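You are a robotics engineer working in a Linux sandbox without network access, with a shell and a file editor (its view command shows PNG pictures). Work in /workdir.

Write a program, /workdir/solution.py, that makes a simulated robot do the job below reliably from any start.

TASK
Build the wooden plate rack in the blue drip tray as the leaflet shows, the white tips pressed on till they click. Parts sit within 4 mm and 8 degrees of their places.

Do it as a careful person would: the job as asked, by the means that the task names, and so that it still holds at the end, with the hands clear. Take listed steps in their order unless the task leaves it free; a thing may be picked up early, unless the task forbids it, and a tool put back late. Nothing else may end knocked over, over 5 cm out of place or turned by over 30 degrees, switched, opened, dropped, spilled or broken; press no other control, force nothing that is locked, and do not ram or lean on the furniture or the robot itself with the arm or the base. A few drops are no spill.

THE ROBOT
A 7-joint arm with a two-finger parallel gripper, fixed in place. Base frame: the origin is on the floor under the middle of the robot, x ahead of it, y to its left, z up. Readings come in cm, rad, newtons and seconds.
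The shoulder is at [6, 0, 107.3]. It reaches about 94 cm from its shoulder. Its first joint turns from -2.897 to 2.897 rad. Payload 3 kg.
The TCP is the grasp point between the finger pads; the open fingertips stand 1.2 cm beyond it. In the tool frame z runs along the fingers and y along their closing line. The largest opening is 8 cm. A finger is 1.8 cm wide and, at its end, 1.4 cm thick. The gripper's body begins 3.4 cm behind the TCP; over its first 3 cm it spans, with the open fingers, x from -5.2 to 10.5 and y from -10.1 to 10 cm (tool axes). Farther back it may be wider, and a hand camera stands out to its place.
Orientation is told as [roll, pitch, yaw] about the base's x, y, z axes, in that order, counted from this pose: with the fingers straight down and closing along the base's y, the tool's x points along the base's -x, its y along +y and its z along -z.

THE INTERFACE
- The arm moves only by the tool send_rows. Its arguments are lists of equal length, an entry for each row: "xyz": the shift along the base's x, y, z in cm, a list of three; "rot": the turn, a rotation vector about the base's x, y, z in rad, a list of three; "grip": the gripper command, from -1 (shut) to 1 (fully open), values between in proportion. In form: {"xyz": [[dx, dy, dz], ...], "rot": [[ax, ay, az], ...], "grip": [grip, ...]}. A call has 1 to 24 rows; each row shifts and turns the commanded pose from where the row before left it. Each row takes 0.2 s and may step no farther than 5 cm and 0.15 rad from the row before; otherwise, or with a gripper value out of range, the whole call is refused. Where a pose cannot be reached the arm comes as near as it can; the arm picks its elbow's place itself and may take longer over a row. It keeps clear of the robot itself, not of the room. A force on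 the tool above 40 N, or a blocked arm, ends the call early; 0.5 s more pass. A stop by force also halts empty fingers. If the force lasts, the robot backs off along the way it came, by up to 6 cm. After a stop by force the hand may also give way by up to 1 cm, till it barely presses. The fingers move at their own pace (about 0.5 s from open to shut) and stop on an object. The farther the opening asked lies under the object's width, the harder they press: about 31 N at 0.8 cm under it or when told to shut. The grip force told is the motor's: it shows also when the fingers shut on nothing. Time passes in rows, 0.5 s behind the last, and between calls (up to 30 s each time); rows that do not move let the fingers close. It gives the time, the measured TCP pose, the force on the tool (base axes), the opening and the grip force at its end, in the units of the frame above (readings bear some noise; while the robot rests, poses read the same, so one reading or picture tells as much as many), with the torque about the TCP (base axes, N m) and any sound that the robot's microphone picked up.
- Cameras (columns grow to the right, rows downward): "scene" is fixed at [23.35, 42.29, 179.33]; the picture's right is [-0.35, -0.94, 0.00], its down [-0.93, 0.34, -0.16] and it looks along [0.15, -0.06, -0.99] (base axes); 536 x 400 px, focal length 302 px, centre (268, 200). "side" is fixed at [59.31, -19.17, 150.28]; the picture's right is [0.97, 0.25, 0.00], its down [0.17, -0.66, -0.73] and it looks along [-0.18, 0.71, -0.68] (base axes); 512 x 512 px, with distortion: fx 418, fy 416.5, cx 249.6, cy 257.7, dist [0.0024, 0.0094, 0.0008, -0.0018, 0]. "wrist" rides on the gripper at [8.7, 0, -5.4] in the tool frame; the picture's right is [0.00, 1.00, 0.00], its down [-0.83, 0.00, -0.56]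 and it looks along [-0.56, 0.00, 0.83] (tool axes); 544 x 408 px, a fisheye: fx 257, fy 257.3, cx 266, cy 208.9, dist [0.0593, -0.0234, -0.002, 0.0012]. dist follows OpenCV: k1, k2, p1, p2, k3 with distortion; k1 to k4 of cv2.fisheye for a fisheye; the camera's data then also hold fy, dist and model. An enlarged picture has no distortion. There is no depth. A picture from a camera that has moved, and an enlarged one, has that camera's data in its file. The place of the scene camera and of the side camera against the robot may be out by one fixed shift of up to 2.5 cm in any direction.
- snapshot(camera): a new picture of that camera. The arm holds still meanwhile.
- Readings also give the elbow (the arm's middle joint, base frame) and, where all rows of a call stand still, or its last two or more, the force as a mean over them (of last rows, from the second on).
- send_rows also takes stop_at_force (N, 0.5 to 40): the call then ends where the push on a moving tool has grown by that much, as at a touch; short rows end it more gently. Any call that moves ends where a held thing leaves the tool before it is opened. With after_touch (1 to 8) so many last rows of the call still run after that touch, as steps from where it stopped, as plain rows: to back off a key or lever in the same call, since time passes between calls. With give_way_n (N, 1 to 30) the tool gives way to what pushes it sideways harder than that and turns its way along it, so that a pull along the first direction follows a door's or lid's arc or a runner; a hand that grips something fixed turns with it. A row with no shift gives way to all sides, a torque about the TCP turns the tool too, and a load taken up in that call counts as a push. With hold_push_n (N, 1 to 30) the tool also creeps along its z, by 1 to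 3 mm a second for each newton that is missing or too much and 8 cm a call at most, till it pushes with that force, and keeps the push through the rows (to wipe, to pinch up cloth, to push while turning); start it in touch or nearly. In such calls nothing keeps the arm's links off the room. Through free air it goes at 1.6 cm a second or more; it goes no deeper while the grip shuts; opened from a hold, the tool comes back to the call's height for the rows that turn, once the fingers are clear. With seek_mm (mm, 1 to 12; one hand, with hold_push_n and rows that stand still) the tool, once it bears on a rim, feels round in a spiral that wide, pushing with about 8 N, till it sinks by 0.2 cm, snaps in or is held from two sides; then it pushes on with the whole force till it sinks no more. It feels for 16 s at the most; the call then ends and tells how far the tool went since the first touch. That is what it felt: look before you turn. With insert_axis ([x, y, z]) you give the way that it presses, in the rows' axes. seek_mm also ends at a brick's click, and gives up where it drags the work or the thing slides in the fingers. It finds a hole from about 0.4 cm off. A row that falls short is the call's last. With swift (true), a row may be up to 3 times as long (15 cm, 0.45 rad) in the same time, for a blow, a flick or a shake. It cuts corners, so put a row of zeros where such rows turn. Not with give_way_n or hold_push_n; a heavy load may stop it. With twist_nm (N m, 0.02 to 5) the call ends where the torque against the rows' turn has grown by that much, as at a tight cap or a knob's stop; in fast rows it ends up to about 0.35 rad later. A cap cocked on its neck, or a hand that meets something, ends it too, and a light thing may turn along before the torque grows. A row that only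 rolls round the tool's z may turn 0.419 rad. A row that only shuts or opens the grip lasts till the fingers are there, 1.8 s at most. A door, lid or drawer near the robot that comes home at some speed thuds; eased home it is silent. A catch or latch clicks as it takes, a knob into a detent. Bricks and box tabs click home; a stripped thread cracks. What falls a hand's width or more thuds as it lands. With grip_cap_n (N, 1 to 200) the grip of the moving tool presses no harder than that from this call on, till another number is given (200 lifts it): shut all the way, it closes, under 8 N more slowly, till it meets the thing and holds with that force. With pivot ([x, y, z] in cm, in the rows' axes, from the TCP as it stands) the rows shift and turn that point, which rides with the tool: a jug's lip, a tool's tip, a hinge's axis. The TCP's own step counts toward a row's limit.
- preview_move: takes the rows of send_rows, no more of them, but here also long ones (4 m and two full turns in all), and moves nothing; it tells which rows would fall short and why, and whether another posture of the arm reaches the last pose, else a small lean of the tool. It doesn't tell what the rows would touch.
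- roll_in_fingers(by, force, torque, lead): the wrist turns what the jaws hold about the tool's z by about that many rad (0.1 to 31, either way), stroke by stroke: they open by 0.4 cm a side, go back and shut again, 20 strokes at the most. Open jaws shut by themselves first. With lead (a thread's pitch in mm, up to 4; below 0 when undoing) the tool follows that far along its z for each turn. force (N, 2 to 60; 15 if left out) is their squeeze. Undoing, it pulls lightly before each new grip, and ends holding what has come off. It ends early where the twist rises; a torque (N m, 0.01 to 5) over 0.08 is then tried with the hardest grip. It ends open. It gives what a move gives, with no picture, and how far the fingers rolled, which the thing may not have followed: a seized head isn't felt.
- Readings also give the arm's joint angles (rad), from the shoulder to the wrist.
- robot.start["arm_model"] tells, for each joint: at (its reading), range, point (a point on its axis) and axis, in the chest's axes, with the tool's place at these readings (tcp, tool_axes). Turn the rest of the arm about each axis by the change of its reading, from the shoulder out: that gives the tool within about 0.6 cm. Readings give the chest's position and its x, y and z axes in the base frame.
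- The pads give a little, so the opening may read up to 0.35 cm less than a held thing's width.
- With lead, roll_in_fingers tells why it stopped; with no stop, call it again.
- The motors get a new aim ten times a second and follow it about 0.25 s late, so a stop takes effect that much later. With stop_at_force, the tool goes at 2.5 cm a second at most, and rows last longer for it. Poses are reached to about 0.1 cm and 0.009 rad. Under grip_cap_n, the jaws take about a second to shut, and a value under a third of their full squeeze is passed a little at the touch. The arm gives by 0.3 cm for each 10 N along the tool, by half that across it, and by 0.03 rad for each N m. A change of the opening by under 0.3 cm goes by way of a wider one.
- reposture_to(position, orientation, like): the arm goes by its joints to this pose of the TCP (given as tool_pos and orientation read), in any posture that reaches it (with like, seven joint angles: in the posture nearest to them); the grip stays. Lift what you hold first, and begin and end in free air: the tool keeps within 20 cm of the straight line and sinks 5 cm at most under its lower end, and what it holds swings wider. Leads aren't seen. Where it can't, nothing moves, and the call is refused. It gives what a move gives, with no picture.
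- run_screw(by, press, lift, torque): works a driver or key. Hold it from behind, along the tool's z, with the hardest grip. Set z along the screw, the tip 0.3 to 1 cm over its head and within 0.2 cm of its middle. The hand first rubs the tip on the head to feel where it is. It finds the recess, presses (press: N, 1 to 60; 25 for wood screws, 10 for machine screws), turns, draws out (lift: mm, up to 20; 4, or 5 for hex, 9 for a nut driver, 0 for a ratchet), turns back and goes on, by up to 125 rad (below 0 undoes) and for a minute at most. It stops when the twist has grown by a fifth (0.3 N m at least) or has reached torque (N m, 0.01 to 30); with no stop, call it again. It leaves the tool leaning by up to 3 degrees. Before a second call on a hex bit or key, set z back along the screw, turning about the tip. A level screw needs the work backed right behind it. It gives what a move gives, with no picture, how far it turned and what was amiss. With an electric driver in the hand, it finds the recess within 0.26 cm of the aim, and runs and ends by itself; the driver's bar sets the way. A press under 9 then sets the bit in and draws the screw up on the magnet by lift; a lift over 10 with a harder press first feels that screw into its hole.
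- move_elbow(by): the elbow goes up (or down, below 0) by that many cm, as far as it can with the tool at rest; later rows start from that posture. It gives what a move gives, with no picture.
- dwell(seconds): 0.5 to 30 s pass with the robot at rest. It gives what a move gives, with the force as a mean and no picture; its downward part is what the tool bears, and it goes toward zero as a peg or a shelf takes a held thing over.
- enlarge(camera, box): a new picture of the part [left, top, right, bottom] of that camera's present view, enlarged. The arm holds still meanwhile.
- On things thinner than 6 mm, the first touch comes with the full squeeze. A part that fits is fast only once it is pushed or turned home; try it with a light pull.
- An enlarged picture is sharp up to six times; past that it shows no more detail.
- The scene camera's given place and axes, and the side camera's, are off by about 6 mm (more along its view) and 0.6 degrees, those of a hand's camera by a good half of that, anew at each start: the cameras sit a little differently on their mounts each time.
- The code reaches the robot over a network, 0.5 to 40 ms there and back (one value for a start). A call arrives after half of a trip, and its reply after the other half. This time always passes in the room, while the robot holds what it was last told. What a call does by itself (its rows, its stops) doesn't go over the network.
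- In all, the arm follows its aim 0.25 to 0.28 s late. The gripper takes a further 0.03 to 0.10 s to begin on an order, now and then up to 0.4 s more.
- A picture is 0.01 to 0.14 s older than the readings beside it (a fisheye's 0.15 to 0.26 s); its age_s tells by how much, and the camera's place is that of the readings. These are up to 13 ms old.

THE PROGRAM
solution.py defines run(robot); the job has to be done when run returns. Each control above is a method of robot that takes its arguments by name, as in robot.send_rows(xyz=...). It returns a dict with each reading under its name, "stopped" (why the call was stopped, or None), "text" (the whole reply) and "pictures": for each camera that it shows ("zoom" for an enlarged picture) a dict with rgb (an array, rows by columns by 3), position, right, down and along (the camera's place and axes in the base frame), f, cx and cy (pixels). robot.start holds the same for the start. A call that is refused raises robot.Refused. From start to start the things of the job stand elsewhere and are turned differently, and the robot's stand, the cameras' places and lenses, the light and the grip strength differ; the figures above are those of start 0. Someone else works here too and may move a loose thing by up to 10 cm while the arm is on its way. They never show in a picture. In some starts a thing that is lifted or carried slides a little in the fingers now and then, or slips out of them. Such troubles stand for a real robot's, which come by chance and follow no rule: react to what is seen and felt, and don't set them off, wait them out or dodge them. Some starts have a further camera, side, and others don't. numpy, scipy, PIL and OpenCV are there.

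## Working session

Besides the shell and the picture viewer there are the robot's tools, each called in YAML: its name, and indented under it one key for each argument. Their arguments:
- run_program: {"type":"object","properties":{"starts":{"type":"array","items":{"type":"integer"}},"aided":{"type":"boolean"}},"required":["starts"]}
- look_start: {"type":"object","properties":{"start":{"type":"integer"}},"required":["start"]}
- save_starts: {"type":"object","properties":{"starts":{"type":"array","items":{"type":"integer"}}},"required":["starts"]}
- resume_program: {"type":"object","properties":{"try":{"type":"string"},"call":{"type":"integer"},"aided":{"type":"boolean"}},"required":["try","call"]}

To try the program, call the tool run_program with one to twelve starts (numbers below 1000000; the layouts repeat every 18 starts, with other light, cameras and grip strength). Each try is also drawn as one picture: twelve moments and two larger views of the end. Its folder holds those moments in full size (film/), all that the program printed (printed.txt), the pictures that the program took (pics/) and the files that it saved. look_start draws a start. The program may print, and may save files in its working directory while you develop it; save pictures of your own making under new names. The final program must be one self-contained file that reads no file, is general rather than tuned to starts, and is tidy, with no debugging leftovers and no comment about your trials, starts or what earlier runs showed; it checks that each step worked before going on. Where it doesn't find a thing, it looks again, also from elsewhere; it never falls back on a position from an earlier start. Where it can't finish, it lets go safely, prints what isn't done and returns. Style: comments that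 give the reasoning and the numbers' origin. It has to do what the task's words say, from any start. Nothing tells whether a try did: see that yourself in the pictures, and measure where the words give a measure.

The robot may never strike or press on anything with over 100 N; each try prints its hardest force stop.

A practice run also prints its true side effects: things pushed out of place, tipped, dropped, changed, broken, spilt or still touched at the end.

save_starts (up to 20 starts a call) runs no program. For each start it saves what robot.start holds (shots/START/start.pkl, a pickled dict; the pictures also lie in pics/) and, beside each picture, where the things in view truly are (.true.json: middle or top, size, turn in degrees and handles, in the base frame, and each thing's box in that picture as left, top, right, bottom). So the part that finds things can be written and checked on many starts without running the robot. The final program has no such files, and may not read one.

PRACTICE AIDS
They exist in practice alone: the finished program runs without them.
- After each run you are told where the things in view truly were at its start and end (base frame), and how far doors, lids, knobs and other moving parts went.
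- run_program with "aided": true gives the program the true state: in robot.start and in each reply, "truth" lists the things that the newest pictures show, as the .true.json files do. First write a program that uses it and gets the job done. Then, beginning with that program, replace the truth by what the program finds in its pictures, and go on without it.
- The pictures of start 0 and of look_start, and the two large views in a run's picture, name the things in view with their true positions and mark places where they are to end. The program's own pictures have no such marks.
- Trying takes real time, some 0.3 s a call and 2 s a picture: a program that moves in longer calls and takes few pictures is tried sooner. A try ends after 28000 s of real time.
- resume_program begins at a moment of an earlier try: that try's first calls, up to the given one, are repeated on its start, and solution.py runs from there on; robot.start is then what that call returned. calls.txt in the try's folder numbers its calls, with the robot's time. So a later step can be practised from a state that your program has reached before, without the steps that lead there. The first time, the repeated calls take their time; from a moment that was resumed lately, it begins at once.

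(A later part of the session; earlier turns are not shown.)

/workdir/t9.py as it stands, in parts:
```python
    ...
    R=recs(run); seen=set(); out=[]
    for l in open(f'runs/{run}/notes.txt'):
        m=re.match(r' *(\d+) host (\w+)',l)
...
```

View /workdir/m.png

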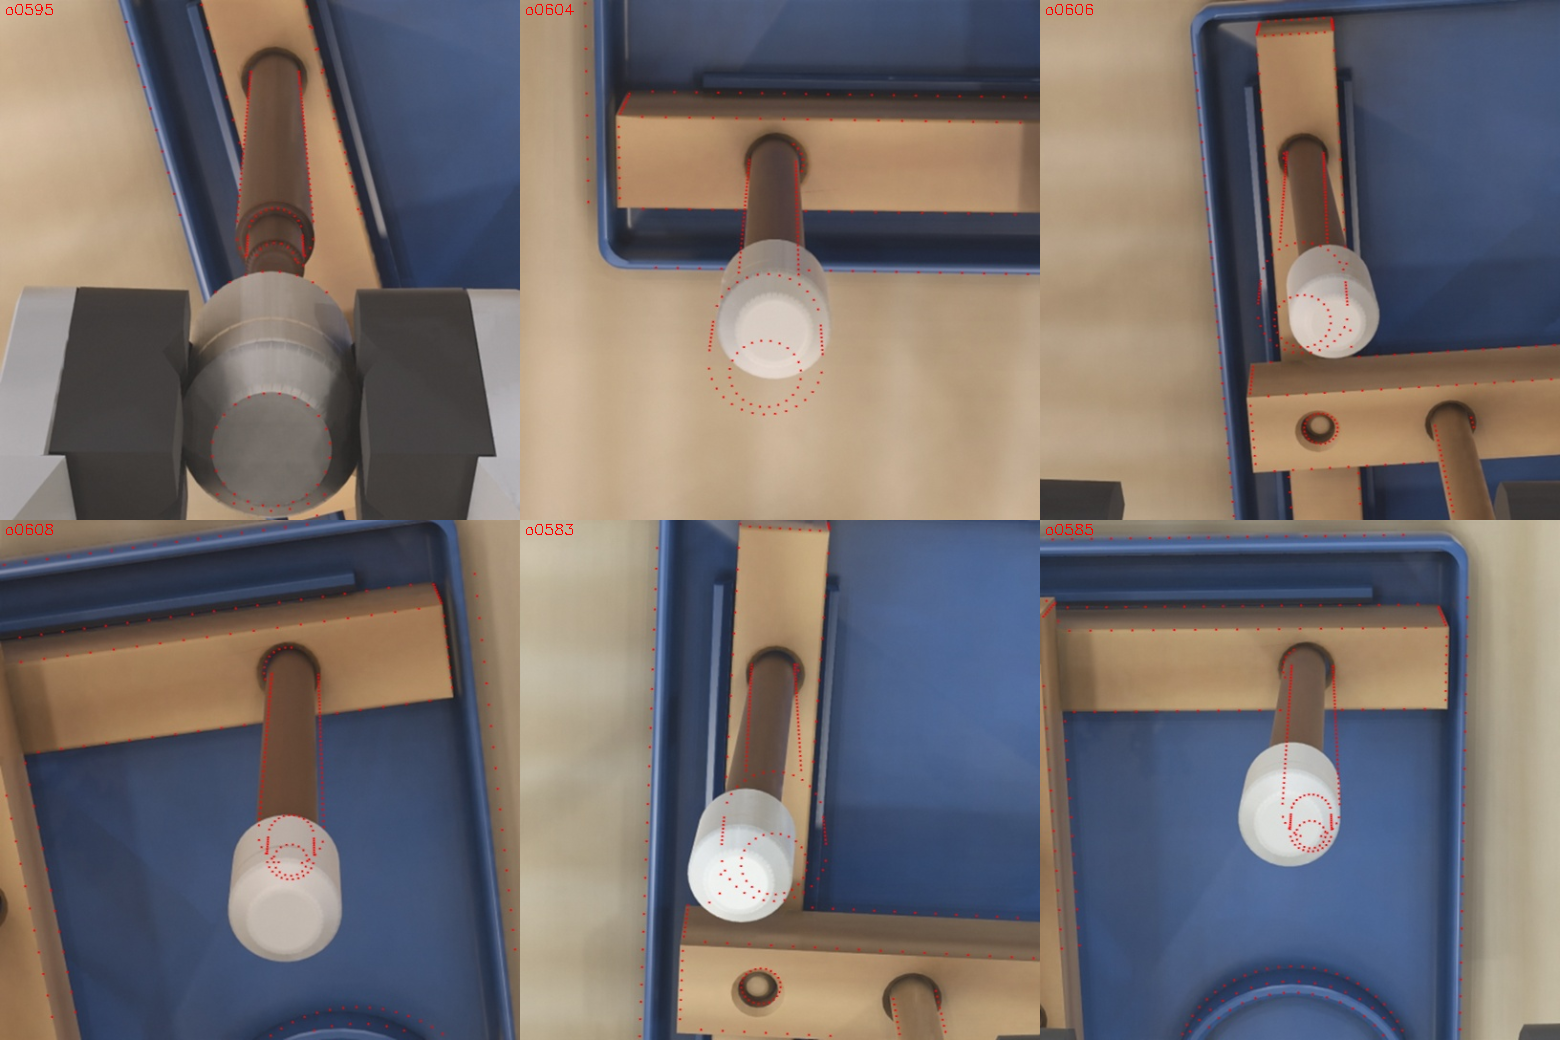

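```bash
cd /workdir; for d in runs/02[4-9]* runs/03*; do [ -f $d/notes.txt ] && grep -H -E "after tip|leans|lean " $d/notes.txt | sed 's/runs\///; s/\/notes.txt//' | cut -c1-110; done | head -150
```

```text
024_start72:  1 after tip 0.13 17.00 [0.000 -0.000 -0.000] -0.00
024_start72:  8 lean 0.28 (0.25 378.00) [-0.017 -0.017]
024_start72:  8 leans False 0.00
024_start72:  8 after tip 0.21 204.00 [-0.000 -0.000 0.000] 0.00
024_start72:  9 after tip 0.00 0.00 [-0.000 -0.000 0.000] 0.00
024_start72: 17 leans False 0.13
024_start72: 17 after tip 0.65 204.00 [-0.053 -0.099 0.000] -0.00
024_start72: 79 lean 0.53 (0.46 261.00) [0.048 -0.015]
024_start72: 79 leans False 0.18
024_start72: 87 lean 0.51 (0.45 261.00) [-0.023 -0.016]
024_start72: 87 leans False 0.16
024_start72: 95 lean 0.40 (0.34 259.00) [0.016 -0.095]
024_start72: 95 leans False 0.25
024_start72:103 lean 0.22 (0.27 258.00) [-0.012 -0.14]
024_start72:103 leans False 0.00
024_start72:111 lean 0.23 (0.27 258.00) [-0.12 -0.020]
024_start72:111 leans False 0.00
024_start72:118 lean 0.29 (0.25 376.00) [-0.018 0.015]
024_start72:118 leans False 0.00
024_start72:118 after tip 0.15 199.00 [0.000 -0.000 -0.000] 0.00
024_start72:125 lean 0.28 (0.25 374.00) [-0.017 0.004]
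024_start72:125 leans False 0.00
024_start72:125 after tip 0.23 204.00 [-0.000 0.000 0.000] 0.00
024_start72:125 after tip 0.58 189.00 [0.11 -0.019 -0.000] -0.00
025_start76:210 lean 0.54 (0.54 83.00) [0.005 0.002]
025_start76:291 lean 0.30 (0.37 254.00) [-0.045 0.040]
025_start76:291 lean 0.25 (0.26 248.00) [0.017 -0.003]
025_start76:291 lean 0.00 (0.00 0.00) [0.000 0.000]
025_start76:291 lean 0.00 (0.00 0.00) [0.000 0.000]
025_start76:291 lean 0.17 (0.23 249.00) [0.032 -0.028]
025_start76:291 lean 0.22 (0.29 37.00) [-0.14 -0.13]
025_start76:291 lean 0.20 (0.21 255.00) [-0.089 -0.022]
025_start76:291 lean 0.21 (0.28 128.00) [-0.096 -0.011]
025_start76:291 lean 0.21 (0.40 92.00) [-0.15 0.023]
025_start76:291 lean 0.19 (0.23 85.00) [-0.048 0.035]
025_start76:291 lean 0.07 (0.35 28.00) [-0.055 -0.093]
025_start76:291 lean 0.15 (0.17 93.00) [0.019 -0.061]
025_start76:291 lean 0.18 (0.18 153.00) [0.087 0.009]
025_start76:299 lean 0.09 (0.14 82.00) [0.12 0.073]
025_start76:299 lean 0.28 (0.31 107.00) [0.013 0.047]
025_start76:299 lean 0.19 (0.22 88.00) [-0.008 -0.030]
025_start76:299 lean 0.12 (0.34 82.00) [0.091 -0.047]
025_start76:299 lean 0.24 (0.32 252.00) [0.13 -0.029]
025_start76:299 lean 0.23 (0.20 249.00) [0.052 -0.045]
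025_start76:299 lean 0.19 (0.18 250.00) [0.087 0.12]
025_start76:299 lean 0.22 (0.21 255.00) [0.022 -0.016]
025_start76:299 lean 0.19 (0.22 255.00) [0.013 -0.022]
025_start76:299 lean 0.24 (0.25 255.00) [-0.011 0.019]
025_start76:299 lean 0.25 (0.27 215.00) [-0.015 0.005]
025_start76:299 lean 0.11 (0.16 198.00) [-0.051 -0.083]
025_start76:299 lean 0.12 (0.13 170.00) [0.046 0.073]
025_start76:306 lean 0.25 (0.24 247.00) [-0.009 -0.021]
025_start76:306 lean 0.24 (0.25 247.00) [0.014 0.033]
025_start76:306 lean 0.00 (0.00 0.00) [0.000 0.000]
025_start76:306 lean 0.00 (0.00 0.00) [0.000 0.000]
025_start76:306 lean 0.13 (0.20 232.00) [0.036 -0.039]
025_start76:306 lean 0.16 (0.20 29.00) [0.055 0.083]
025_start76:306 lean 0.16 (0.28 239.00) [0.001 -0.070]
025_start76:306 lean 0.26 (0.30 118.00) [0.000 -0.026]
025_start76:306 lean 0.16 (0.36 96.00) [-0.13 0.078]
025_start76:306 lean 0.19 (0.19 46.00) [0.036 0.14]
025_start76:306 lean 0.12 (0.37 22.00) [-0.039 -0.063]
025_start76:306 lean 0.12 (0.19 95.00) [0.048 -0.005]
025_start76:306 lean 0.13 (0.18 145.00) [0.073 -0.031]
025_start76:314 lean 0.00 (0.00 0.00) [0.000 0.000]
025_start76:314 lean 0.00 (0.00 0.00) [0.000 0.000]
025_start76:314 lean 0.21 (0.23 248.00) [0.013 -0.028]
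025_start76:314 lean 0.24 (0.25 247.00) [0.028 0.002]
025_start76:314 lean 0.14 (0.15 29.00) [0.064 0.035]
025_start76:314 lean 0.21 (0.22 249.00) [-0.017 0.045]
025_start76:314 lean 0.21 (0.19 41.00) [0.016 0.006]
025_start76:314 lean 0.19 (0.17 85.00) [-0.019 0.021]
025_start76:314 lean 0.26 (0.37 92.00) [-0.012 0.050]
025_start76:314 lean 0.17 (0.21 115.00) [-0.028 0.072]
025_start76:314 lean 0.24 (0.24 255.00) [0.011 0.005]
025_start76:314 lean 0.17 (0.16 85.00) [-0.065 0.044]
025_start76:314 lean 0.18 (0.34 40.00) [-0.20 -0.077]
025_start76:344 lean 0.29 (0.34 252.00) [-0.049 0.034]
025_start76:344 lean 0.25 (0.27 248.00) [-0.001 0.015]
025_start76:344 lean 0.24 (0.25 249.00) [-0.003 -0.001]
025_start76:344 lean 0.00 (0.00 0.00) [0.000 0.000]
025_start76:344 lean 0.00 (0.00 0.00) [0.000 0.000]
025_start76:344 lean 0.19 (0.21 249.00) [0.047 -0.029]
025_start76:344 lean 0.19 (0.31 35.00) [-0.15 -0.15]
025_start76:344 lean 0.18 (0.22 255.00) [-0.13 0.023]
025_start76:344 lean 0.26 (0.32 129.00) [-0.15 0.032]
025_start76:344 lean 0.13 (0.19 85.00) [0.033 -0.092]
025_start76:344 lean 0.28 (0.23 63.00) [0.016 -0.003]
025_start76:344 lean 0.09 (0.33 29.00) [-0.077 -0.11]
025_start76:344 lean 0.15 (0.17 147.00) [0.051 -0.11]
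025_start76:352 lean 0.14 (0.15 83.00) [0.008 -0.015]
025_start76:352 lean 0.28 (0.33 108.00) [0.010 0.041]
025_start76:352 lean 0.13 (0.14 83.00) [0.023 -0.005]
025_start76:352 lean 0.16 (0.28 94.00) [-0.11 0.054]
025_start76:352 lean 0.11 (0.34 82.00) [0.084 -0.075]
025_start76:352 lean 0.23 (0.34 249.00) [0.051 -0.032]
025_start76:352 lean 0.21 (0.21 249.00) [0.017 0.013]
025_start76:352 lean 0.17 (0.21 255.00) [-0.003 -0.007]
025_start76:352 lean 0.25 (0.27 255.00) [0.011 -0.019]
025_start76:352 lean 0.20 (0.21 255.00) [-0.000 -0.011]
025_start76:352 lean 0.25 (0.24 255.00) [-0.005 0.005]
025_start76:352 lean 0.24 (0.24 211.00) [0.006 -0.013]
025_start76:352 lean 0.14 (0.15 170.00) [0.055 0.084]
025_start76:359 lean 0.26 (0.29 248.00) [0.017 0.020]
025_start76:359 lean 0.22 (0.24 247.00) [0.009 0.022]
025_start76:359 lean 0.16 (0.21 247.00) [0.011 0.054]
025_start76:359 lean 0.00 (0.00 0.00) [0.000 0.000]
025_start76:359 lean 0.00 (0.00 0.00) [0.000 0.000]
025_start76:359 lean 0.13 (0.20 241.00) [0.038 -0.041]
025_start76:359 lean 0.27 (0.39 25.00) [-0.056 -0.055]
025_start76:359 lean 0.19 (0.25 232.00) [-0.003 -0.075]
025_start76:359 lean 0.29 (0.31 125.00) [-0.024 0.003]
025_start76:359 lean 0.26 (0.35 92.00) [0.014 -0.045]
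025_start76:359 lean 0.20 (0.20 46.00) [0.031 0.092]
025_start76:359 lean 0.18 (0.46 20.00) [-0.038 -0.063]
025_start76:359 lean 0.20 (0.24 167.00) [-0.098 -0.035]
025_start76:366 lean 0.19 (0.18 210.00) [0.020 0.007]
025_start76:366 lean 0.20 (0.31 158.00) [0.14 -0.081]
025_start76:366 lean 0.00 (0.00 0.00) [0.000 0.000]
025_start76:366 lean 0.00 (0.00 0.00) [0.000 0.000]
025_start76:366 lean 0.00 (0.00 0.00) [0.000 0.000]
025_start76:366 lean 0.00 (0.00 0.00) [-0.000 0.000]
025_start76:366 lean 0.00 (0.00 0.00) [-0.000 0.000]
025_start76:366 lean 0.00 (0.00 0.00) [0.000 -0.000]
025_start76:366 lean 0.00 (0.00 0.00) [0.000 -0.000]
025_start76:366 lean 0.00 (0.00 0.00) [0.000 -0.000]
025_start76:366 lean 0.00 (0.00 0.00) [0.000 -0.000]
025_start76:366 lean 0.00 (0.00 0.00) [0.000 -0.000]
025_start76:366 lean 0.00 (0.00 0.00) [-0.000 -0.000]
025_start76:374 lean 0.00 (0.00 0.00) [0.000 0.000]
025_start76:374 lean 0.00 (0.00 0.00) [0.000 0.000]
025_start76:374 lean 0.00 (0.00 0.00) [0.000 0.000]
025_start76:374 lean 0.20 (0.21 247.00) [0.034 0.002]
025_start76:374 lean 0.26 (0.22 247.00) [0.034 0.006]
025_start76:374 lean 0.26 (0.31 23.00) [-0.023 -0.017]
025_start76:374 lean 0.19 (0.24 249.00) [-0.028 0.048]
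025_start76:374 lean 0.20 (0.21 39.00) [-0.010 -0.006]
025_start76:374 lean 0.19 (0.18 85.00) [-0.035 0.016]
025_start76:374 lean 0.27 (0.37 85.00) [-0.006 0.044]
025_start76:374 lean 0.17 (0.20 113.00) [-0.026 0.031]
025_start76:374 lean 0.23 (0.24 232.00) [-0.002 0.009]
025_start76:374 lean 0.17 (0.20 34.00) [-0.056 -0.015]
025_start76:392 lean 0.19 (0.25 246.00) [-0.042 0.083]
025_start76:392 lean 0.20 (0.27 246.00) [0.027 -0.056]
025_start76:392 lean 0.17 (0.20 246.00) [-0.053 -0.075]
025_start76:392 lean 0.00 (0.00 0.00) [0.000 0.000]
025_start76:392 lean 0.00 (0.00 0.00) [0.000 0.000]
025_start76:392 lean 0.14 (0.19 251.00) [0.051 0.088]
025_start76:392 lean 0.27 (0.31 17.00) [0.025 0.053]
025_start76:392 lean 0.27 (0.35 128.00) [-0.12 0.068]
```

```bash
cd /workdir; cat src/e_fit.py lab.py
```

```text
# ---------------------------------------------------------------------------------------------
# Fitting edge models to pictures

def visible_edges(thing, view, others):
    """The thing's edge points (in its frame) that nothing hides in this view, and their directions."""
    eye = view.camera.p
    points, along = thing.edges(thing.pose.local(eye))
    world = thing.pose(points)
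    seen = view.shows(world)
    for other in others:
        if other is not thing and seen.any() and other.may_hide(eye, world[seen]):
            margin = -0.08 if other is thing.home or other.kind == "tray" else 0.06
            for solid in other.solids:
                seen &= ~blocked(other.pose.local(eye), other.pose.local(world), solid, margin)
    if len(thing.solids) > 1 and thing.kind != "tray":
        for solid in thing.solids:
            seen &= ~blocked(thing.pose.local(eye), points, solid, -0.15)
    return points[seen], along[seen]


class Profiles:
    """How strong an edge the picture has at each distance across each point of a model's edges."""

    STEP = 0.5  # px

    def __init__(self, thing, view, others, reach):
        self.thing, self.view = thing, view
        self.points, along = visible_edges(thing, view, others)
        if len(self.points) < 6:
            self.points = self.points[:0]
            return
        self.start = view.project(thing.pose(self.points))
        along = unit(view.project(thing.pose(self.points + 0.01 * along)) - self.start)
        self.across = along[:, ::-1] * (-1, 1)
        self.scale = np.linalg.norm(self.slopes(), axis=1)  # px to a cm
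        # An enlarged picture is the blurrier the more it is enlarged.
        self.blur = float(np.clip(view.picture["f"] / 900, 1, 2))
        n = int(min(reach * self.scale.max(), 90) / self.STEP + 8 * self.blur)
        self.offsets = np.arange(-n, n + 1) * self.STEP
        lines = self.start[:, None] + self.offsets[:, None] * self.across[:, None]
        values = np.mean([view.sample(lines + k * self.blur * along[:, None]) for k in (-1.5, 0, 1.5)], 0)
        change = gaussian_filter1d(values, self.blur, axis=1, order=1) * self.blur / self.STEP
        # The tray's own shading is as strong as its outline, so only its colour counts.
        strength = (np.abs(change[..., 1] + change[..., 2]) * 0.5 if thing.kind == "tray"
                    else np.linalg.norm(change * (1, 2, 1.5), axis=2))
        self.raw = strength
        # A change of 1.5 % a pixel is about what grain and the wood's figure give.
        self.strength = strength ** 2 / (strength ** 2 + 0.02 ** 2)
        self.peaks = (strength >= np.roll(strength, 1, 1)) & (strength > np.roll(strength, -1, 1))
        self.peaks[:, [0, -1]] = False

    def slopes(self):
        """How each point moves across its edge in the picture as it moves in the world."""
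        world, camera = self.thing.pose(self.points), self.view.camera
        here = self.view.project(world, camera)
        return np.stack([((self.view.project(world + 0.01 * axis, camera) - here) * self.across).sum(1) / 0.01
                         for axis in np.eye(3)], 1)

    def jacobian(self, frame, slopes):
        arms = self.thing.pose(self.points) - frame.p
        return np.hstack([slopes @ frame.R, np.cross(arms, slopes) @ frame.R])

    def misses(self, width):
        """For each point: the way in px to its likeliest edge within about width cm, and its weight."""
        now = ((self.view.project(self.thing.pose(self.points)) - self.start) * self.across).sum(1)
        window = np.maximum(width * self.scale, 1.2 * self.blur)
        merit = self.peaks * self.strength * np.exp(-0.5 * ((self.offsets - now[:, None]) / window[:, None]) ** 2)
        best = np.clip(merit.argmax(1), 1, len(self.offsets) - 2)
        rows = np.arange(len(best))
        a, b, c = (self.raw[rows, best + k] for k in (-1, 0, 1))
        found = self.offsets[best] + self.STEP * np.clip(0.5 * (a - c) / np.minimum(a - 2 * b + c, -1e-9), -1, 1)
        miss = found - now
        return miss, merit[rows, best] / (1 + (2 * miss / window) ** 2)


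class Freedom:
    """Things that may shift and turn together, by about `spread` along and about a frame's axes."""

    def __init__(self, things, frame, spread):
        self.things, self.frame, self.spread = things, frame, np.array(spread, float)
        self.moved = {t for thing in things for t in thing.family()}
        self.gone = np.zeros(6)

    def step(self, by):
        moved = self.frame.nudged(by)
        for thing in self.moved:
            thing.pose = moved * (self.frame.inv() * thing.pose)
        self.frame, self.gone = moved, self.gone + by


def search(freedom, views, others):
    """Tries a grid of steps in the three freest directions, so that the fit starts on the right edges."""
    size = max(np.linalg.norm(t.corners() - freedom.frame.p, axis=1).max() for t in freedom.things)
    travel = 2 * freedom.spread * (1, 1, 1, size, size, size)
    axes = np.argsort(-travel)[:3]
    counts = np.clip(np.ceil(travel[axes] / 0.08), 0, 9).astype(int)
    steps = np.zeros((np.prod(2 * counts + 1), 6))
    steps[:, axes] = np.array(list(itertools.product(*[np.arange(-n, n + 1) / max(n, 1) for n in counts])))
    likely = -0.01 * (steps ** 2).sum(1)
    steps *= 2 * freedom.spread
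    pitch = (travel[axes] / np.maximum(counts, 1)).max()
    total, count = 0.0, 0
    for thing, view in itertools.product(freedom.things, views):
        edges = Profiles(thing, view, others, 1.5 * travel.max())
        if len(edges.points):
            soft = max(0.4 * pitch * np.median(edges.scale), 0.7) / edges.STEP
            ridge = gaussian_filter1d(edges.strength * edges.peaks, soft, axis=1) * 2.5 * soft
            ridge = np.minimum(ridge, 1)
            moves = edges.jacobian(freedom.frame, edges.slopes()).astype(np.float32) @ steps.T.astype(np.float32)
            index = np.clip(np.rint(moves / edges.STEP).astype(np.int32) + ridge.shape[1] // 2, 0, ridge.shape[1] - 1)
            total, count = total + np.take_along_axis(ridge, index, 1).sum(0), count + len(ridge)
    if count:
        freedom.step(steps[np.argmax(total / count + likely)])


def fit(freedoms, views, others, mount=None, widths=(0.15, 0.08, 0.04, 0.03)):
    """Least squares on the edges, in ever narrower windows; with a mount, that is fitted too.

    Returns for each thing the share of its visible edge points that lie on an edge, and their number.
    """
    things = list(dict.fromkeys(t for f in freedoms for t in f.things))
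    spread = np.concatenate([f.spread for f in freedoms] + [Mount.SPREAD] * bool(mount))
    free = spread > 0
    edges = [Profiles(t, v, others, 3 * widths[0]) for t in things for v in views]
    edges = [e for e in edges if len(e.points)]
    for width in np.repeat(widths, 2) if edges else ():
        rows, misses = [], []
        for e in edges:
            slopes = e.slopes()
            miss, weight = e.misses(width)
            # Neighbouring points err alike, so each counts as good to only 1 px and 0.3 mm.
            weight = np.sqrt(weight) / np.hypot(e.blur, 0.03 * e.scale)
            blocks = [e.jacobian(f.frame, slopes) * (e.thing in f.moved) for f in freedoms]
            if mount:
                blocks.append(-e.jacobian(e.view.camera, slopes))
            rows.append(np.hstack(blocks)[:, free] * weight[:, None])
            misses.append(miss * weight)
        gone = np.concatenate([f.gone for f in freedoms] + ([mount.error()] if mount else []))
        step = np.zeros(len(spread))
        step[free] = np.linalg.lstsq(np.vstack(rows + [np.diag(1 / spread[free])]),
                                     np.concatenate(misses + [-gone[free] / spread[free]]), rcond=None)[0]
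        for k, freedom in enumerate(freedoms):
            freedom.step(step[6 * k:6 * k + 6])
        if mount:
            mount.true = mount.true.nudged(step[-6:])
    weights = {t: np.concatenate([e.misses(0.08)[1] for e in edges if e.thing is t] + [[]]) for t in things}
    return {t: (w.mean() if len(w) else 0.0, len(w)) for t, w in weights.items()}


def scan_along(thing, views, others):
    """Slides a bar along itself, and turns a foot end for end, to where it matches best.

    Its long edges match at any such pose, and its holes at each pitch, so a fit can't do this.
    """
    start = thing.pose
    axis = start.R[:, thing.solids[0][1].argmax()]

    def score(pose):
        thing.pose = pose
        edges = [Profiles(thing, view, others, 0.4) for view in views]
        # Only what a shift moves across counts: holes, pins and ends.
        return sum((e.misses(0.2)[1] - 0.4) @ (np.abs(unit(e.slopes()) @ axis) > 0.3) for e in edges if len(e.points))

    poses = [start.shifted(shift * axis) * flat(0, 0, 0, turn) for shift in np.arange(-10.5, 10.6, 0.125)
             for turn in ((0, np.pi) if thing.kind == "foot" else (0,))]
    thing.pose = start
    other = np.array([thing.gone_from(pose) > 0.3 for pose in poses])
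    # A hole has some 25 edge points; another pose has to explain a good part of one more.
    scores = np.array([score(pose) for pose in poses]) - 8 * other
    thing.pose = start
    note("scan", thing.kind, scores[~other].max(), scores[other].max())
    if other[scores.argmax()]:
        thing.move_to(poses[scores.argmax()])


def on_bench(thing, shift, turn, helpers=()):
    """The freedom of a thing that stands on something level."""
    turn *= thing.kind not in ROUND or thing.quarters > 0
    frame = flat(*thing.pose(thing.middle * UP), thing.pose.yaw)
    return Freedom([thing, *helpers], frame, (shift, shift, 0, 0, 0, turn))


def locate(freedom, views, others):
    """Search, then fit. Returns the share of edge points that match, and their number."""
    search(freedom, views, others)
    scores = np.array(list(fit([freedom], views, others).values()))
    count = scores[:, 1].sum()
    return scores[:, 0] @ scores[:, 1] / max(count, 1), count


import pickle,json,sys,glob,time
exec(''.join(open(f).read() for f in sorted(glob.glob('/workdir/'+__import__('os').environ.get('SRC','src')+'/*.py'))))
from mont import mont
def truth(s):
    th={}
    for f in glob.glob(f'/workdir/shots/{s%18}/pics/*.true.json'):
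        for t in json.load(open(f))['things']: th[(t['name'],tuple(t['centre']))]=t
    return list(th.values())
def load(s,run='009'):
    log,w,p,o=pickle.load(open(glob.glob(f'/workdir/runs/{"009" if s<9 else "010"}_start{s}/log.pkl')[0],'rb'))
    m=Mount(hand_pose(p,o[2],o[1],o[0]),w)
    return m,[View(pic,m,tcp,width) for pic,tcp,width in log]
def bgr(v): return np.ascontiguousarray(v.picture['rgb'][:,:,::-1])
np.set_printoptions(precision=3,suppress=True,linewidth=200)
def overlay(v,things,others=None,k=1):
    im=bgr(v).copy()
    if k!=1: im=cv2.resize(im,None,fx=k,fy=k,interpolation=cv2.INTER_CUBIC)
    for t in things:
        P,_=visible_edges(t,v,others if others is not None else things)
        for u,w in (v.project(t.pose(P))+.5)*k-.5: cv2.circle(im,(int(round(u*16)),int(round(w*16))),10,(0,0,255),-1,cv2.LINE_AA,4)
    return im
def true_things(s):
    o=[]
    for t in truth(s):
        k=t['name'].split()[-1]
        o.append(Thing(k,flat(*t['centre'][:2],t['foot_top_z'][0],np.radians(t['yaw']))))
    return o
def calibrated(s):
    m,V=load(s); T=true_things(s); tray=[t for t in T if t.kind=='tray'][0]
    fit([Freedom([tray],tray.pose,(1,1,1,0,0,.03))],V[:3]+V[3::2],[],m,(0.6,.4,.3,.15,.08))
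    R=[t for t in T if t.kind=='rail']
    for t in R: t.pose=t.pose.raised(tray.pose.p[2]-74)
    fit([Freedom(R+[tray],tray.pose,(0,0,1,0,0,0))]+[on_bench(t,1,.05) for t in R+[tray]],V[4::2],T,m,(.2,.12,.08,.04,.03,.03))
    m.doubt=.2
    return m,V,tray
class Lazy(dict):
    def __getitem__(s,k):
        a,K,h=dict.__getitem__(s,k); return View(*a),K,h
    def items(s): return ((k,s[k]) for k in s)
    def values(s): return (s[k] for k in s)
def recs(run):
    out=Lazy()
    for n,pic,p,op,(a,b,c,d),T,h in pickle.load(open(glob.glob(f'/workdir/runs/{run}/recs.pkl')[0],'rb')):
        m=Mount.__new__(Mount); m.told=Pose(a,b); m.true=Pose(c,d); m.doubt=.2
        K=[Thing(k,Pose(q,R)) for k,q,R,_ in T]
        for t,x in zip(K,T):
            if x[3]>=0: t.settle_on(K[x[3]])
        out[n]=((pic,m,p,op),K,K[h] if h>=0 else None)
    return out
for D in (SOLIDS,CIRCLES,CHAMFERS): D['stray']=D['dowel']
```

```bash
cd /workdir; for d in runs/026* runs/032* runs/033*; do [ -f $d/notes.txt ] && echo $d $(grep -E "after tip" $d/notes.txt | awk '{gsub(/\[/,"",$6); printf "%s:%s(%.2f) ", $1,$4, sqrt($6*$6+$7*$7)}'); done; ls -la runs/033*/recs.pkl runs/026*/recs.pkl runs/032*/recs.pkl 2>/dev/null | awk '{print $5,$9}'
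```

```text
runs/026_start108 424:0.61(0.14) 448:0.51(0.25) 495:0.47(0.10) 495:0.51(0.06)
runs/026_start109 646:0.67(0.09) 668:0.59(0.07) 697:0.51(0.09) 697:0.56(0.09)
runs/026_start110 400:0.57(0.15) 421:0.57(0.14) 456:0.49(0.04) 456:0.49(0.11)
runs/026_start111 395:0.61(0.10) 417:0.64(0.18) 448:0.55(0.02) 448:0.57(0.03)
runs/026_start112 444:0.57(0.10) 465:0.58(0.02) 494:0.52(0.08) 494:0.50(0.17)
runs/026_start113 398:0.61(0.13) 421:0.53(0.14) 449:0.50(0.06) 449:0.53(0.09)
runs/026_start114 535:0.49(0.14) 559:0.56(0.04) 589:0.45(0.14) 589:0.41(0.08)
runs/026_start115 392:0.62(0.07) 415:0.65(0.59) 439:0.66(0.02) 494:0.18(0.00) 501:0.71(0.16) 501:0.59(0.35)
runs/026_start116 471:0.57(0.13) 542:0.49(0.14)
runs/026_start117 387:0.60(0.09) 410:0.57(0.11) 445:0.56(0.07) 445:0.51(0.04)
runs/026_start118 407:0.61(0.11) 429:0.57(0.14) 465:0.51(0.03) 465:0.45(0.05)
runs/026_start119 439:0.51(0.06) 463:0.52(0.12) 500:0.50(0.03) 500:0.46(0.10)
runs/032_start124 415:0.60(0.15) 436:0.61(0.20) 473:0.52(0.26) 473:0.52(0.15)
runs/032_start126 432:0.60(0.11) 455:0.61(0.05) 486:0.52(0.05) 486:0.51(0.05)
runs/032_start129 395:0.60(0.09) 417:0.57(0.15) 452:0.51(0.28) 452:0.53(0.28)
runs/033_start198 579:0.56(0.13) 601:0.38(0.55) 608:0.60(0.54) 883:0.56(0.21)
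runs/033_start202
runs/033_start205 553:0.68(0.13) 578:0.40(0.57) 585:0.63(0.59) 878:0.18(0.00) 885:0.64(0.09)
runs/033_start209 647:0.56(0.16) 676:0.50(0.19) 722:0.53(0.27) 722:0.48(0.06)
runs/033_start212 627:0.61(0.14) 679:0.62(0.14) 718:0.50(0.22) 718:0.44(0.34)
runs/033_start213
```

```bash
cd /workdir; awk '/===== right peg/{f=1} f' runs/026_start115/notes.txt | cut -c1-220 | grep -v "  start" | head -70; ls runs/033_start198 | grep -v jpg; ls runs/033_start198/pics | head -5;  ls runs/033_start198/pics | wc -l
```

```text
349 ===== right peg 649.00
351 sight peg 0.76 135.00
351 pick peg [0.000 0.000 9.90] [-0.36 0.000 0.000] 2.80 23.36 0.02
354 sight peg 0.79 135.00
354 near [-0.035 0.029 0.000] -0.00
358 grip 0.91 36.90 (-0.90 0.50 -0.50) [0.006 0.060 0.053]
360 host ((foot (0.74 93.00) [-0.029 0.34 0.000] [0.000 0.000 -0.001]))
363 seat peg ((0.83 [0.076 -0.035 -0.015] 0.00) (0.83 [0.076 -0.035 -0.015] 0.00)) 101.00
363 host ((foot (0.94 72.00) [-0.009 0.060 -0.000] [0.000 0.000 -0.001]))
366 mouth [0.027 -0.003 0.064] [-0.003 0.001 -0.001] (-0.30 0.40 -1.00)
367 down 10 [0.003 -0.021 0.036] (1.30 0.10 1.10) [0.003 0.004 -0.001]
370 after peg 0.67 137.00 [-0.011 0.020 -0.000] 0.00
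370 ===== left tip 682.60
372 sight tip 0.47 68.00
372 pick tip [0.000 0.000 1.40] [2.01 0.000 0.000] 3.40 8.95 2.38
376 sight tip 0.63 65.00
376 near [-0.006 0.029 0.000] 0.00
380 grip 1.50 37.10 (-0.30 -0.10 0.20) [-0.002 0.069 -0.067]
382 host ((peg (0.69 137.00) [0.16 -0.047 0.000] [0.000 -0.000 0.000]))
385 seat tip ((0.69 [0.008 -0.019 0.013] -0.00) (0.69 [0.008 -0.019 0.013] -0.00)) 43.00
385 host ((peg (0.85 97.00) [0.045 0.002 0.000] [0.000 0.000 0.000]))
388 mouth [0.036 -0.019 0.014] [0.001 0.004 0.000] (0.70 0.20 0.00)
389    extra {'heard': 'snap'}
389 down 10 [0.025 -0.003 -0.11] (0.30 0.10 1.40) [0.004 -0.007 0.000]
392 after tip 0.62 68.00 [-0.060 -0.031 -0.000] 0.00
392 ===== right tip 718.90
395 sight tip 0.62 67.00
395 pick tip [0.000 0.000 1.68] [-2.70 0.50 0.000] 3.40 2.20 3.16
399 sight tip 0.58 67.00
399 near [0.039 -0.065 0.000] 0.00
403 grip 1.50 36.90 (0.00 -0.10 0.20) [-0.038 0.047 -0.024]
406 host ((peg (0.57 139.00) [-0.17 0.091 -0.000] [0.000 0.000 -0.000]))
409 seat tip ((0.84 [0.008 -0.024 0.004] -0.00) (0.84 [0.008 -0.024 0.004] -0.00)) 41.00
409 host ((peg (0.88 118.00) [-0.047 -0.002 -0.000] [0.000 -0.000 0.000]))
411 mouth [0.004 0.019 -0.010] [-0.008 -0.001 -0.001] (0.00 0.00 0.80)
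412    extra {'heard': 'snap'}
412 down 10 [0.097 0.009 -0.100] (0.10 0.00 1.30) [0.000 -0.005 -0.001]
415 after tip 0.65 68.00 [-0.57 0.15 -0.000] 0.00
422 lean 0.46 (0.79 368.00) [-0.058 0.004]
422 leans True 0.77
424 sight tip 0.58 68.00
424 pick tip [0.000 0.000 1.40] [-0.083 -0.058 0.001] 3.40 25.30 -0.06
427 sight tip 0.66 65.00
427 near [-0.014 -0.020 0.000] 0.00
439 leans False 0.12
439 after tip 0.66 204.00 [-0.004 -0.015 0.000] 0.00
439 ===== cup 798.00
441 sight cup 0.36 219.00
441 pick cup [0.000 0.000 7.90] [-0.34 0.000 0.000] 7.40 16.00 -0.08
444 sight cup 0.38 207.00
444 near [0.037 0.039 0.000] 0.00
448 grip 5.47 37.40 (0.50 -0.80 -0.60) [-0.006 0.041 -0.007]
450 host ((tray (0.48 768.00) [0.10 -0.29 0.000] [0.000 0.000 0.001]))
454 seat cup ((0.91 [-0.097 -0.021 0.17] -0.00) (0.91 [-0.097 -0.021 0.17] -0.00)) 185.00
454 host ((tray (0.63 108.00) [-0.13 0.061 0.000] [0.000 0.000 0.001]))
458 mouth [-0.013 -0.097 0.098] [0.000 -0.001 0.000] (-0.30 0.60 -0.80)
459 down 10 [0.16 -0.028 -0.17] (3.00 -1.50 1.00) [-0.001 -0.006 -0.000]
462 after cup 0.58 195.00 [0.075 -0.052 -0.000] 0.00
469 after foot 0.66 331.00 [0.028 0.12 -0.000] 0.00
469 after foot 0.60 270.00 [-0.049 -0.069 -0.000] -0.00
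469 after rail 0.67 586.00 [-0.047 0.17 0.000] -0.00
469 after rail 0.74 670.00 [-0.022 0.15 -0.000] -0.00
469 after dowel 0.59 200.00 [0.012 0.025 0.000] -0.00
469 after dowel 0.59 261.00 [-0.001 -0.040 -0.000] 0.00
469 after dowel 0.55 261.00 [0.025 0.001 -0.000] 0.00
469 after dowel 0.60 251.00 [0.009 -0.033 0.000] -0.00
469 after dowel 0.58 208.00 [0.028 0.019 0.000] 0.00
469 after dowel 0.57 261.00 [0.043 -0.010 0.000] -0.00
469 after dowel 0.48 261.00 [0.054 -0.13 0.000] 0.00
469 after dowel 0.47 261.00 [0.057 -0.035 0.000] 0.00
calls.txt
film.png
notes.txt
printed.txt
solution.py
truth.pkl
0ls: cannot access 'runs/033_start198/pics': No such file or directory
ls: cannot access 'runs/033_start198/pics': No such file or directory
```

```bash
cd /workdir; cat src/g_plan.py; sed -n 594,603p runs/033_start198/calls.txt | cut -c1-300
```

```text
# ---------------------------------------------------------------------------------------------
# Choosing grips

WIDTHS = {"foot": 2.0, "rail": 2.2, "dowel": 1.0, "peg": 1.0, "tip": 1.6, "cup": 5.6,
          "ring": 0.4}  # the fingers go inside the ring, which takes them up to 2.2 apart
# Leaning the hand outward lengthens the reach by about 2 cm for each 0.1 rad.
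TILTS = (0.0, 0.12, -0.12, 0.25, -0.25, 0.38, -0.38, 0.5, -0.5, 0.62, -0.62, 0.75)


class Grip:
    """The tool's pose in a part's frame, the width that it closes on, and how much it is disliked."""

    def __init__(self, point, yaw, tilt, width, cost=0.0, floor=None, span=None):
        self.pose = hand_pose(point, yaw, tilt)
        if floor is not None:  # the fingertips' lowest corner stays at this height
            self.pose.p[2] = floor + 1.2 * np.cos(tilt) + 0.9 * abs(np.sin(tilt))
        self.width, self.cost = width, cost + 4 * abs(tilt) + 0.5 * (tilt != 0)
        self.span = span or width  # what the open fingers have to straddle


SHUT = Grip((0, 0, 0), 0, 0, 0.0)  # for pressing with the fingertips


def off_centre(by):
    """The cost of holding a bar off its centre of mass, where it may swing in the fingers."""
    return 12.0 + abs(by) if by else 0.0


def lying_grips(kind, quarters):
    """The ways to hold a part that has rolled over: from above and across it."""
    rest = rolled(kind, quarters)
    half = np.abs(rest.R @ SOLIDS[kind][0][1])
    along = half[:2].argmax()
    if kind in ROLLERS:
        # Their weight is nothing to the pads, so the very end will do if no more is free.
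        # The fingertips pass 0.36 under a rod's axis; the cup is met at its axis, and leaves room to tilt more.
        end = half[along]
        floor, tilts = (0.13, TILTS + (0.69,)) if kind in RODS else (None, TILTS + (0.69, 0.87))
        offsets = [(0, 1)] + [(s * by, cost) for s in (-1, 1) for by, cost in ((end - 1.2, 0), (end / 2, 1), (end, 12))]
    else:
        floor, tilts = 0.35, TILTS
        offsets = [(by, off_centre(by)) for by in ((0, 2, -2, 4, -4) if kind == "rail" else (-1.8, 2.8, -3.6, 4.8))]
    axis, width = np.eye(3)[along], 2 * half[1 - along]
    found = [Grip(axis * by + UP * half[2], along * np.pi / 2 + turn, tilt, width, cost, floor)
             for by, cost in offsets for turn in (0, np.pi) for tilt in tilts]
    if kind in RODS:
        # The closing fingers square a rod up, so one that lies across the reach can be taken askew.
        found += [Grip((0, 0, 0), np.pi / 2 + turn + skew, tilt, 1.0, 8 + 8 * abs(skew), floor,
                       span=1.0 / np.cos(skew) + 2.1 * abs(np.tan(skew)))
                  for skew in (-0.9, -0.45, 0.45, 0.9) for turn in (0, np.pi) for tilt in TILTS if abs(tilt) < 0.4]
    for grip in found:
        grip.pose = rest.inv() * grip.pose
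    return found


@functools.lru_cache(None)
def grips(kind, quarters):
    """All ways to hold a kind of part, the best first."""
    if quarters:
        return sorted(lying_grips(kind, quarters), key=lambda grip: grip.cost)
    found, width = [], WIDTHS[kind]
    for tilt in TILTS:
        if kind == "foot":
            # The fingertips must stay over the tray's wall, which stands 1.2 over its floor.
            found += [Grip((0, y, 0), yaw, tilt, width, off_centre(y), floor=1.42)
                      for y in (0, -2, 2, -4, 4, -6) for yaw in (np.pi / 2, -np.pi / 2)]
            # The middle pin is over the foot's centre of mass and can be held from any side.
            # The back pin is the last resort for a foot that is otherwise out of reach.
            # Closed along the foot, the pads keep that pin from tipping by their shape.
            found += [Grip((0, y, 0), yaw, tilt, 0.8, cost, floor=FOOT_H + 0.2)
                      for yaw in np.radians(np.arange(0, 360, 15))
                      for y, cost in ((FRONT_PIN_Y, 2.0), (BACK_PIN_Y, 26 + 8 * abs(np.sin(yaw))))]
        elif kind == "rail":
            found += [Grip((x, 0, 0), 0, tilt, width, off_centre(x), floor=0.35) for x in (0, 2, -2, 4, -4, 6, -6)]
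        elif kind == "tip":
            found.append(Grip((0, 0, 0), 0, tilt, width, floor=0.2))
        elif kind == "ring":
            found.append(Grip((0, 0, 0), 0, tilt, width, 10 * abs(tilt), floor=TRAY_FLOOR + 0.18))
        else:
            height = {"dowel": DOWEL_H - 1.4, "peg": PEG_H - SPIGOT_H - 1.0, "cup": CUP_H - 1.1}[kind]
            found.append(Grip((0, 0, height), 0, tilt, width))
    return sorted(found, key=lambda grip: grip.cost)


def end_for_end(pose, length):
    return pose * Pose(UP * length, rot((0, np.pi, 0)))


def alike(kind, pose):
    """The poses in which a part is just the same as in this one."""
    if kind in ROLLERS and quarters_of(kind, pose):  # the same side stays up; a dowel's ends are alike
        return [pose] + [end_for_end(pose, DOWEL_H)] * (kind == "dowel")
    turns = 24 if kind in ROUND else 2 if kind == "rail" else 1
    return [pose * flat(0, 0, 0, 2 * np.pi * k / turns) for k in range(turns)]


def is_fair(hand):
    """True if the hand tilts by 0.93 rad at most and its closing line is about level.

    Beyond that the wrist nears its joints' ends, and the forearm comes low.
    """
    return hand.R[2, 2] < -0.6 and abs(hand.R[2, 1]) < 0.35


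class Site:
    """What is in the hand's way round one place."""

    def __init__(self, arm, bench, things, part, pose, reserve):
        self.arm, self.bench, self.part, self.reserve = arm, bench, part, reserve
        # The ring takes the tray along, and all that stands in it.
        along, change = part.home.family() if part.kind == "ring" else [], pose * part.pose.inv()
        points = np.vstack([change(t.points()) if t in along else t.points() for t in things if t is not part])
        apart = np.linalg.norm((points - pose.p)[:, :2], axis=1)
        self.points = points[apart < 14 + 1.5 * part.size + 0.8 * (points[:, 2] - bench.top)]

    def judge(self, hand, grip, part_pose):
        """The cost of this pose of the hand (inf if it won't do), and the opening to use there.

        All things stand on the bench, so a hand that is clear here is also clear straight above.
        """
        if not is_fair(hand):
            return np.inf, None
        high = Pose((*hand.p[:2], self.bench.top + 26), hand.R)
        slack = min(self.arm.slack(hand), self.arm.slack(high) + 0.5)
        if slack < 0.4 + 2 * self.reserve or not self.arm.wrist_allows(hand, 0.1 + self.reserve / 2):
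            return np.inf, None
        local = hand.local(self.points)
        own = hand.local(part_pose(surface(self.part.kind)))
        body = hand_solids(0)[1]
        free = min(min(distance_to(local, s), distance_to(own, s) + 0.2) for s in body)
        corners = hand(corners_of(body))
        free = min(free, corners[:, 2].min() - self.bench.top - 0.6)
        if free < 0.15 + self.reserve:
            return np.inf, None
        cost = 1.5 * max(1.6 - free, 0) + 0.6 * max(3.0 - slack, 0) + 0.15 * abs(self.arm.twist(hand))
        low = corners[corners[:, 2] < self.bench.top + 3]
        cost += 3 * (self.bench.read(self.bench.room, low) == 0).any()  # a cloth may lie there
        local = local[(np.abs(local[:, 0]) < 2.0) & (np.abs(local[:, 1]) < 8)]
        best = np.inf, None
        for play in (0.9, 0.6, 0.4, 0.25):
            opening = min(grip.span + 2 * play, 8.0)
            # The fingers sweep all the way from this opening to the part.
            fingers = hand_solids(opening)[0] + hand_solids(grip.width)[0]
            gap = min(play, min(distance_to(local, s) for s in fingers))
            if gap >= self.reserve - 0.15:
                best = min(best, (cost + 3 * max(0.6 - gap, 0) + 0.3 * (0.9 - play), opening))
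        return best

    def best(self, grip, pose):
        """The cheapest (cost, hand, opening) for this grip on the part at this pose."""
        found = np.inf, None, None
        for same in alike(self.part.kind, pose):
            cost, opening = self.judge(same * grip.pose, grip, same)
            if cost < found[0]:
                found = cost, same * grip.pose, opening
        return found


def choose_grip(kind, stops, limit=np.inf):
    """The cheapest grip that serves at all stops, each a (site, pose of the part).

    Returns its cost, the grip, and the hand and the opening at the first stop.
    """
    best = limit, None, None, None
    for grip in grips(kind, quarters_of(kind, stops[0][1])):
        cost, first = grip.cost, None
        for site, pose in stops:
            if cost < best[0]:
                extra, *hand_and_opening = site.best(grip, pose)
                cost, first = cost + extra, first or hand_and_opening
        if cost < best[0]:
            best = cost, grip, *first
    return best


594 1298.8 s send_rows
595 1298.8 s enlarge
596 1299.8 s send_rows
597 1301.6 s send_rows
598 1304.5 s send_rows
599 1305.7 s send_rows
600 1307.6 s send_rows
601 1307.7 s snapshot
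602 1309.2 s send_rows
603 1312.6 s send_rows
```

```bash
cd /workdir; for d in runs/01[89]* runs/02* runs/032* runs/033*; do [ -f $d/notes.txt ] && awk -v d=${d#runs/} '/pick tip/{gsub(/[\[\]]/,""); t=$8; sl=$11; tw=$12} /===== .* tip/{f=1} /after tip/&&f{gsub(/[\[\]]/,""); printf "%s tilt %s tw %s off %.2f\n", d,t,tw,sqrt($6*$6+$7*$7); f=0}' $d/notes.txt; done | sort -k3,3n | awk '{k=$3; a[k]=a[k]" "$7} END{for(k in a) print k":"a[k]}' | sort -n
```

```text
-0.38: 0.25
-0.25: 0.16 0.00 0.20
-0.12: 0.14
0.000: 0.17 0.14 0.14 0.15 0.12 0.13 0.18 0.14 0.10 0.12 0.21 0.08 0.08 0.68 0.11 0.12 0.12 0.08 0.12 0.12 0.12 0.12 0.16 0.12 0.03 0.08 0.10 0.16 0.17 0.12 0.07 0.13 0.16 0.13 0.12 0.10 0.17 0.17 0.55 0.10 0.14 0.14 0.07 0.09 0.15 0.14 0.18 0.10 0.02 0.10 0.13 0.14 0.14 0.07 0.13 0.09 0.11 0.11 0.12 0.06 0.15 0.11 0.09 0.15 0.13 0.13 0.16 0.19 0.14 0.14
0.25: 0.10 0.04
0.50: 0.07 0.00 0.59 0.14 0.05 0.55 0.57
```

```bash
cd /workdir; for d in runs/01[89]* runs/02* runs/032* runs/033*; do [ -f $d/notes.txt ] && awk -v d=${d#runs/} '/pick tip/{gsub(/[\[\]]/,""); t=$8; sl=$11; tw=$12} /===== .* tip/{f=1} /down /{dn=$0} /after tip/&&f{gsub(/[\[\]]/,""); o=sqrt($6*$6+$7*$7); if(o>0.3||o==0||t>0.4) printf "%s tilt %s tw %s share %s off %.2f  %s\n", d,t,tw,$4,o,dn; f=0}' $d/notes.txt; done
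```

```text
018_start44 tilt 0.50 tw 3.23 share 0.55 off 0.07  512 down 10 [0.12 -0.004 -0.077] (0.50 -0.20 1.90) [0.001 0.001 -0.002]
019_start39 tilt 0.000 tw 0.01 share 0.60 off 0.68  425 down 10 [0.13 0.064 -0.13] (-0.10 -0.50 1.80) [0.001 -0.003 0.001]
022_start72 tilt 0.50 tw 2.20 share 0.27 off 0.00  569 down 10 [0.13 0.12 -0.089] (0.10 -0.90 2.20) [-0.003 0.007 0.001]
025_start76 tilt -0.25 tw 2.53 share 0.22 off 0.00  1031 down 10 [0.100 0.087 -0.057] (-1.30 -0.10 1.70) [0.003 0.005 0.002]
025_start82 tilt 0.000 tw -0.36 share 0.62 off 0.55  536 down 10 [0.12 0.022 -0.13] (0.00 -0.50 1.00) [0.003 -0.002 -0.000]
026_start115 tilt 0.50 tw 3.16 share 0.65 off 0.59  412 down 10 [0.097 0.009 -0.100] (0.10 0.00 1.30) [0.000 -0.005 -0.001]
026_start116 tilt 0.50 tw 3.23 share 0.49 off 0.14  468 down 10 [0.059 0.094 -0.13] (0.00 0.00 1.50) [0.001 -0.001 0.000]
032_start126 tilt 0.50 tw 2.20 share 0.61 off 0.05  452 down 10 [0.14 -0.017 -0.068] (-1.10 0.20 0.90) [-0.003 0.002 -0.001]
033_start198 tilt 0.50 tw 2.20 share 0.38 off 0.55  598 down 10 [-0.019 0.037 -0.095] (0.80 0.30 2.20) [0.001 0.002 -0.001]
033_start205 tilt 0.50 tw 3.16 share 0.40 off 0.57  575 down 10 [0.15 0.023 -0.025] (0.50 0.30 1.10) [-0.003 -0.006 -0.000]
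```

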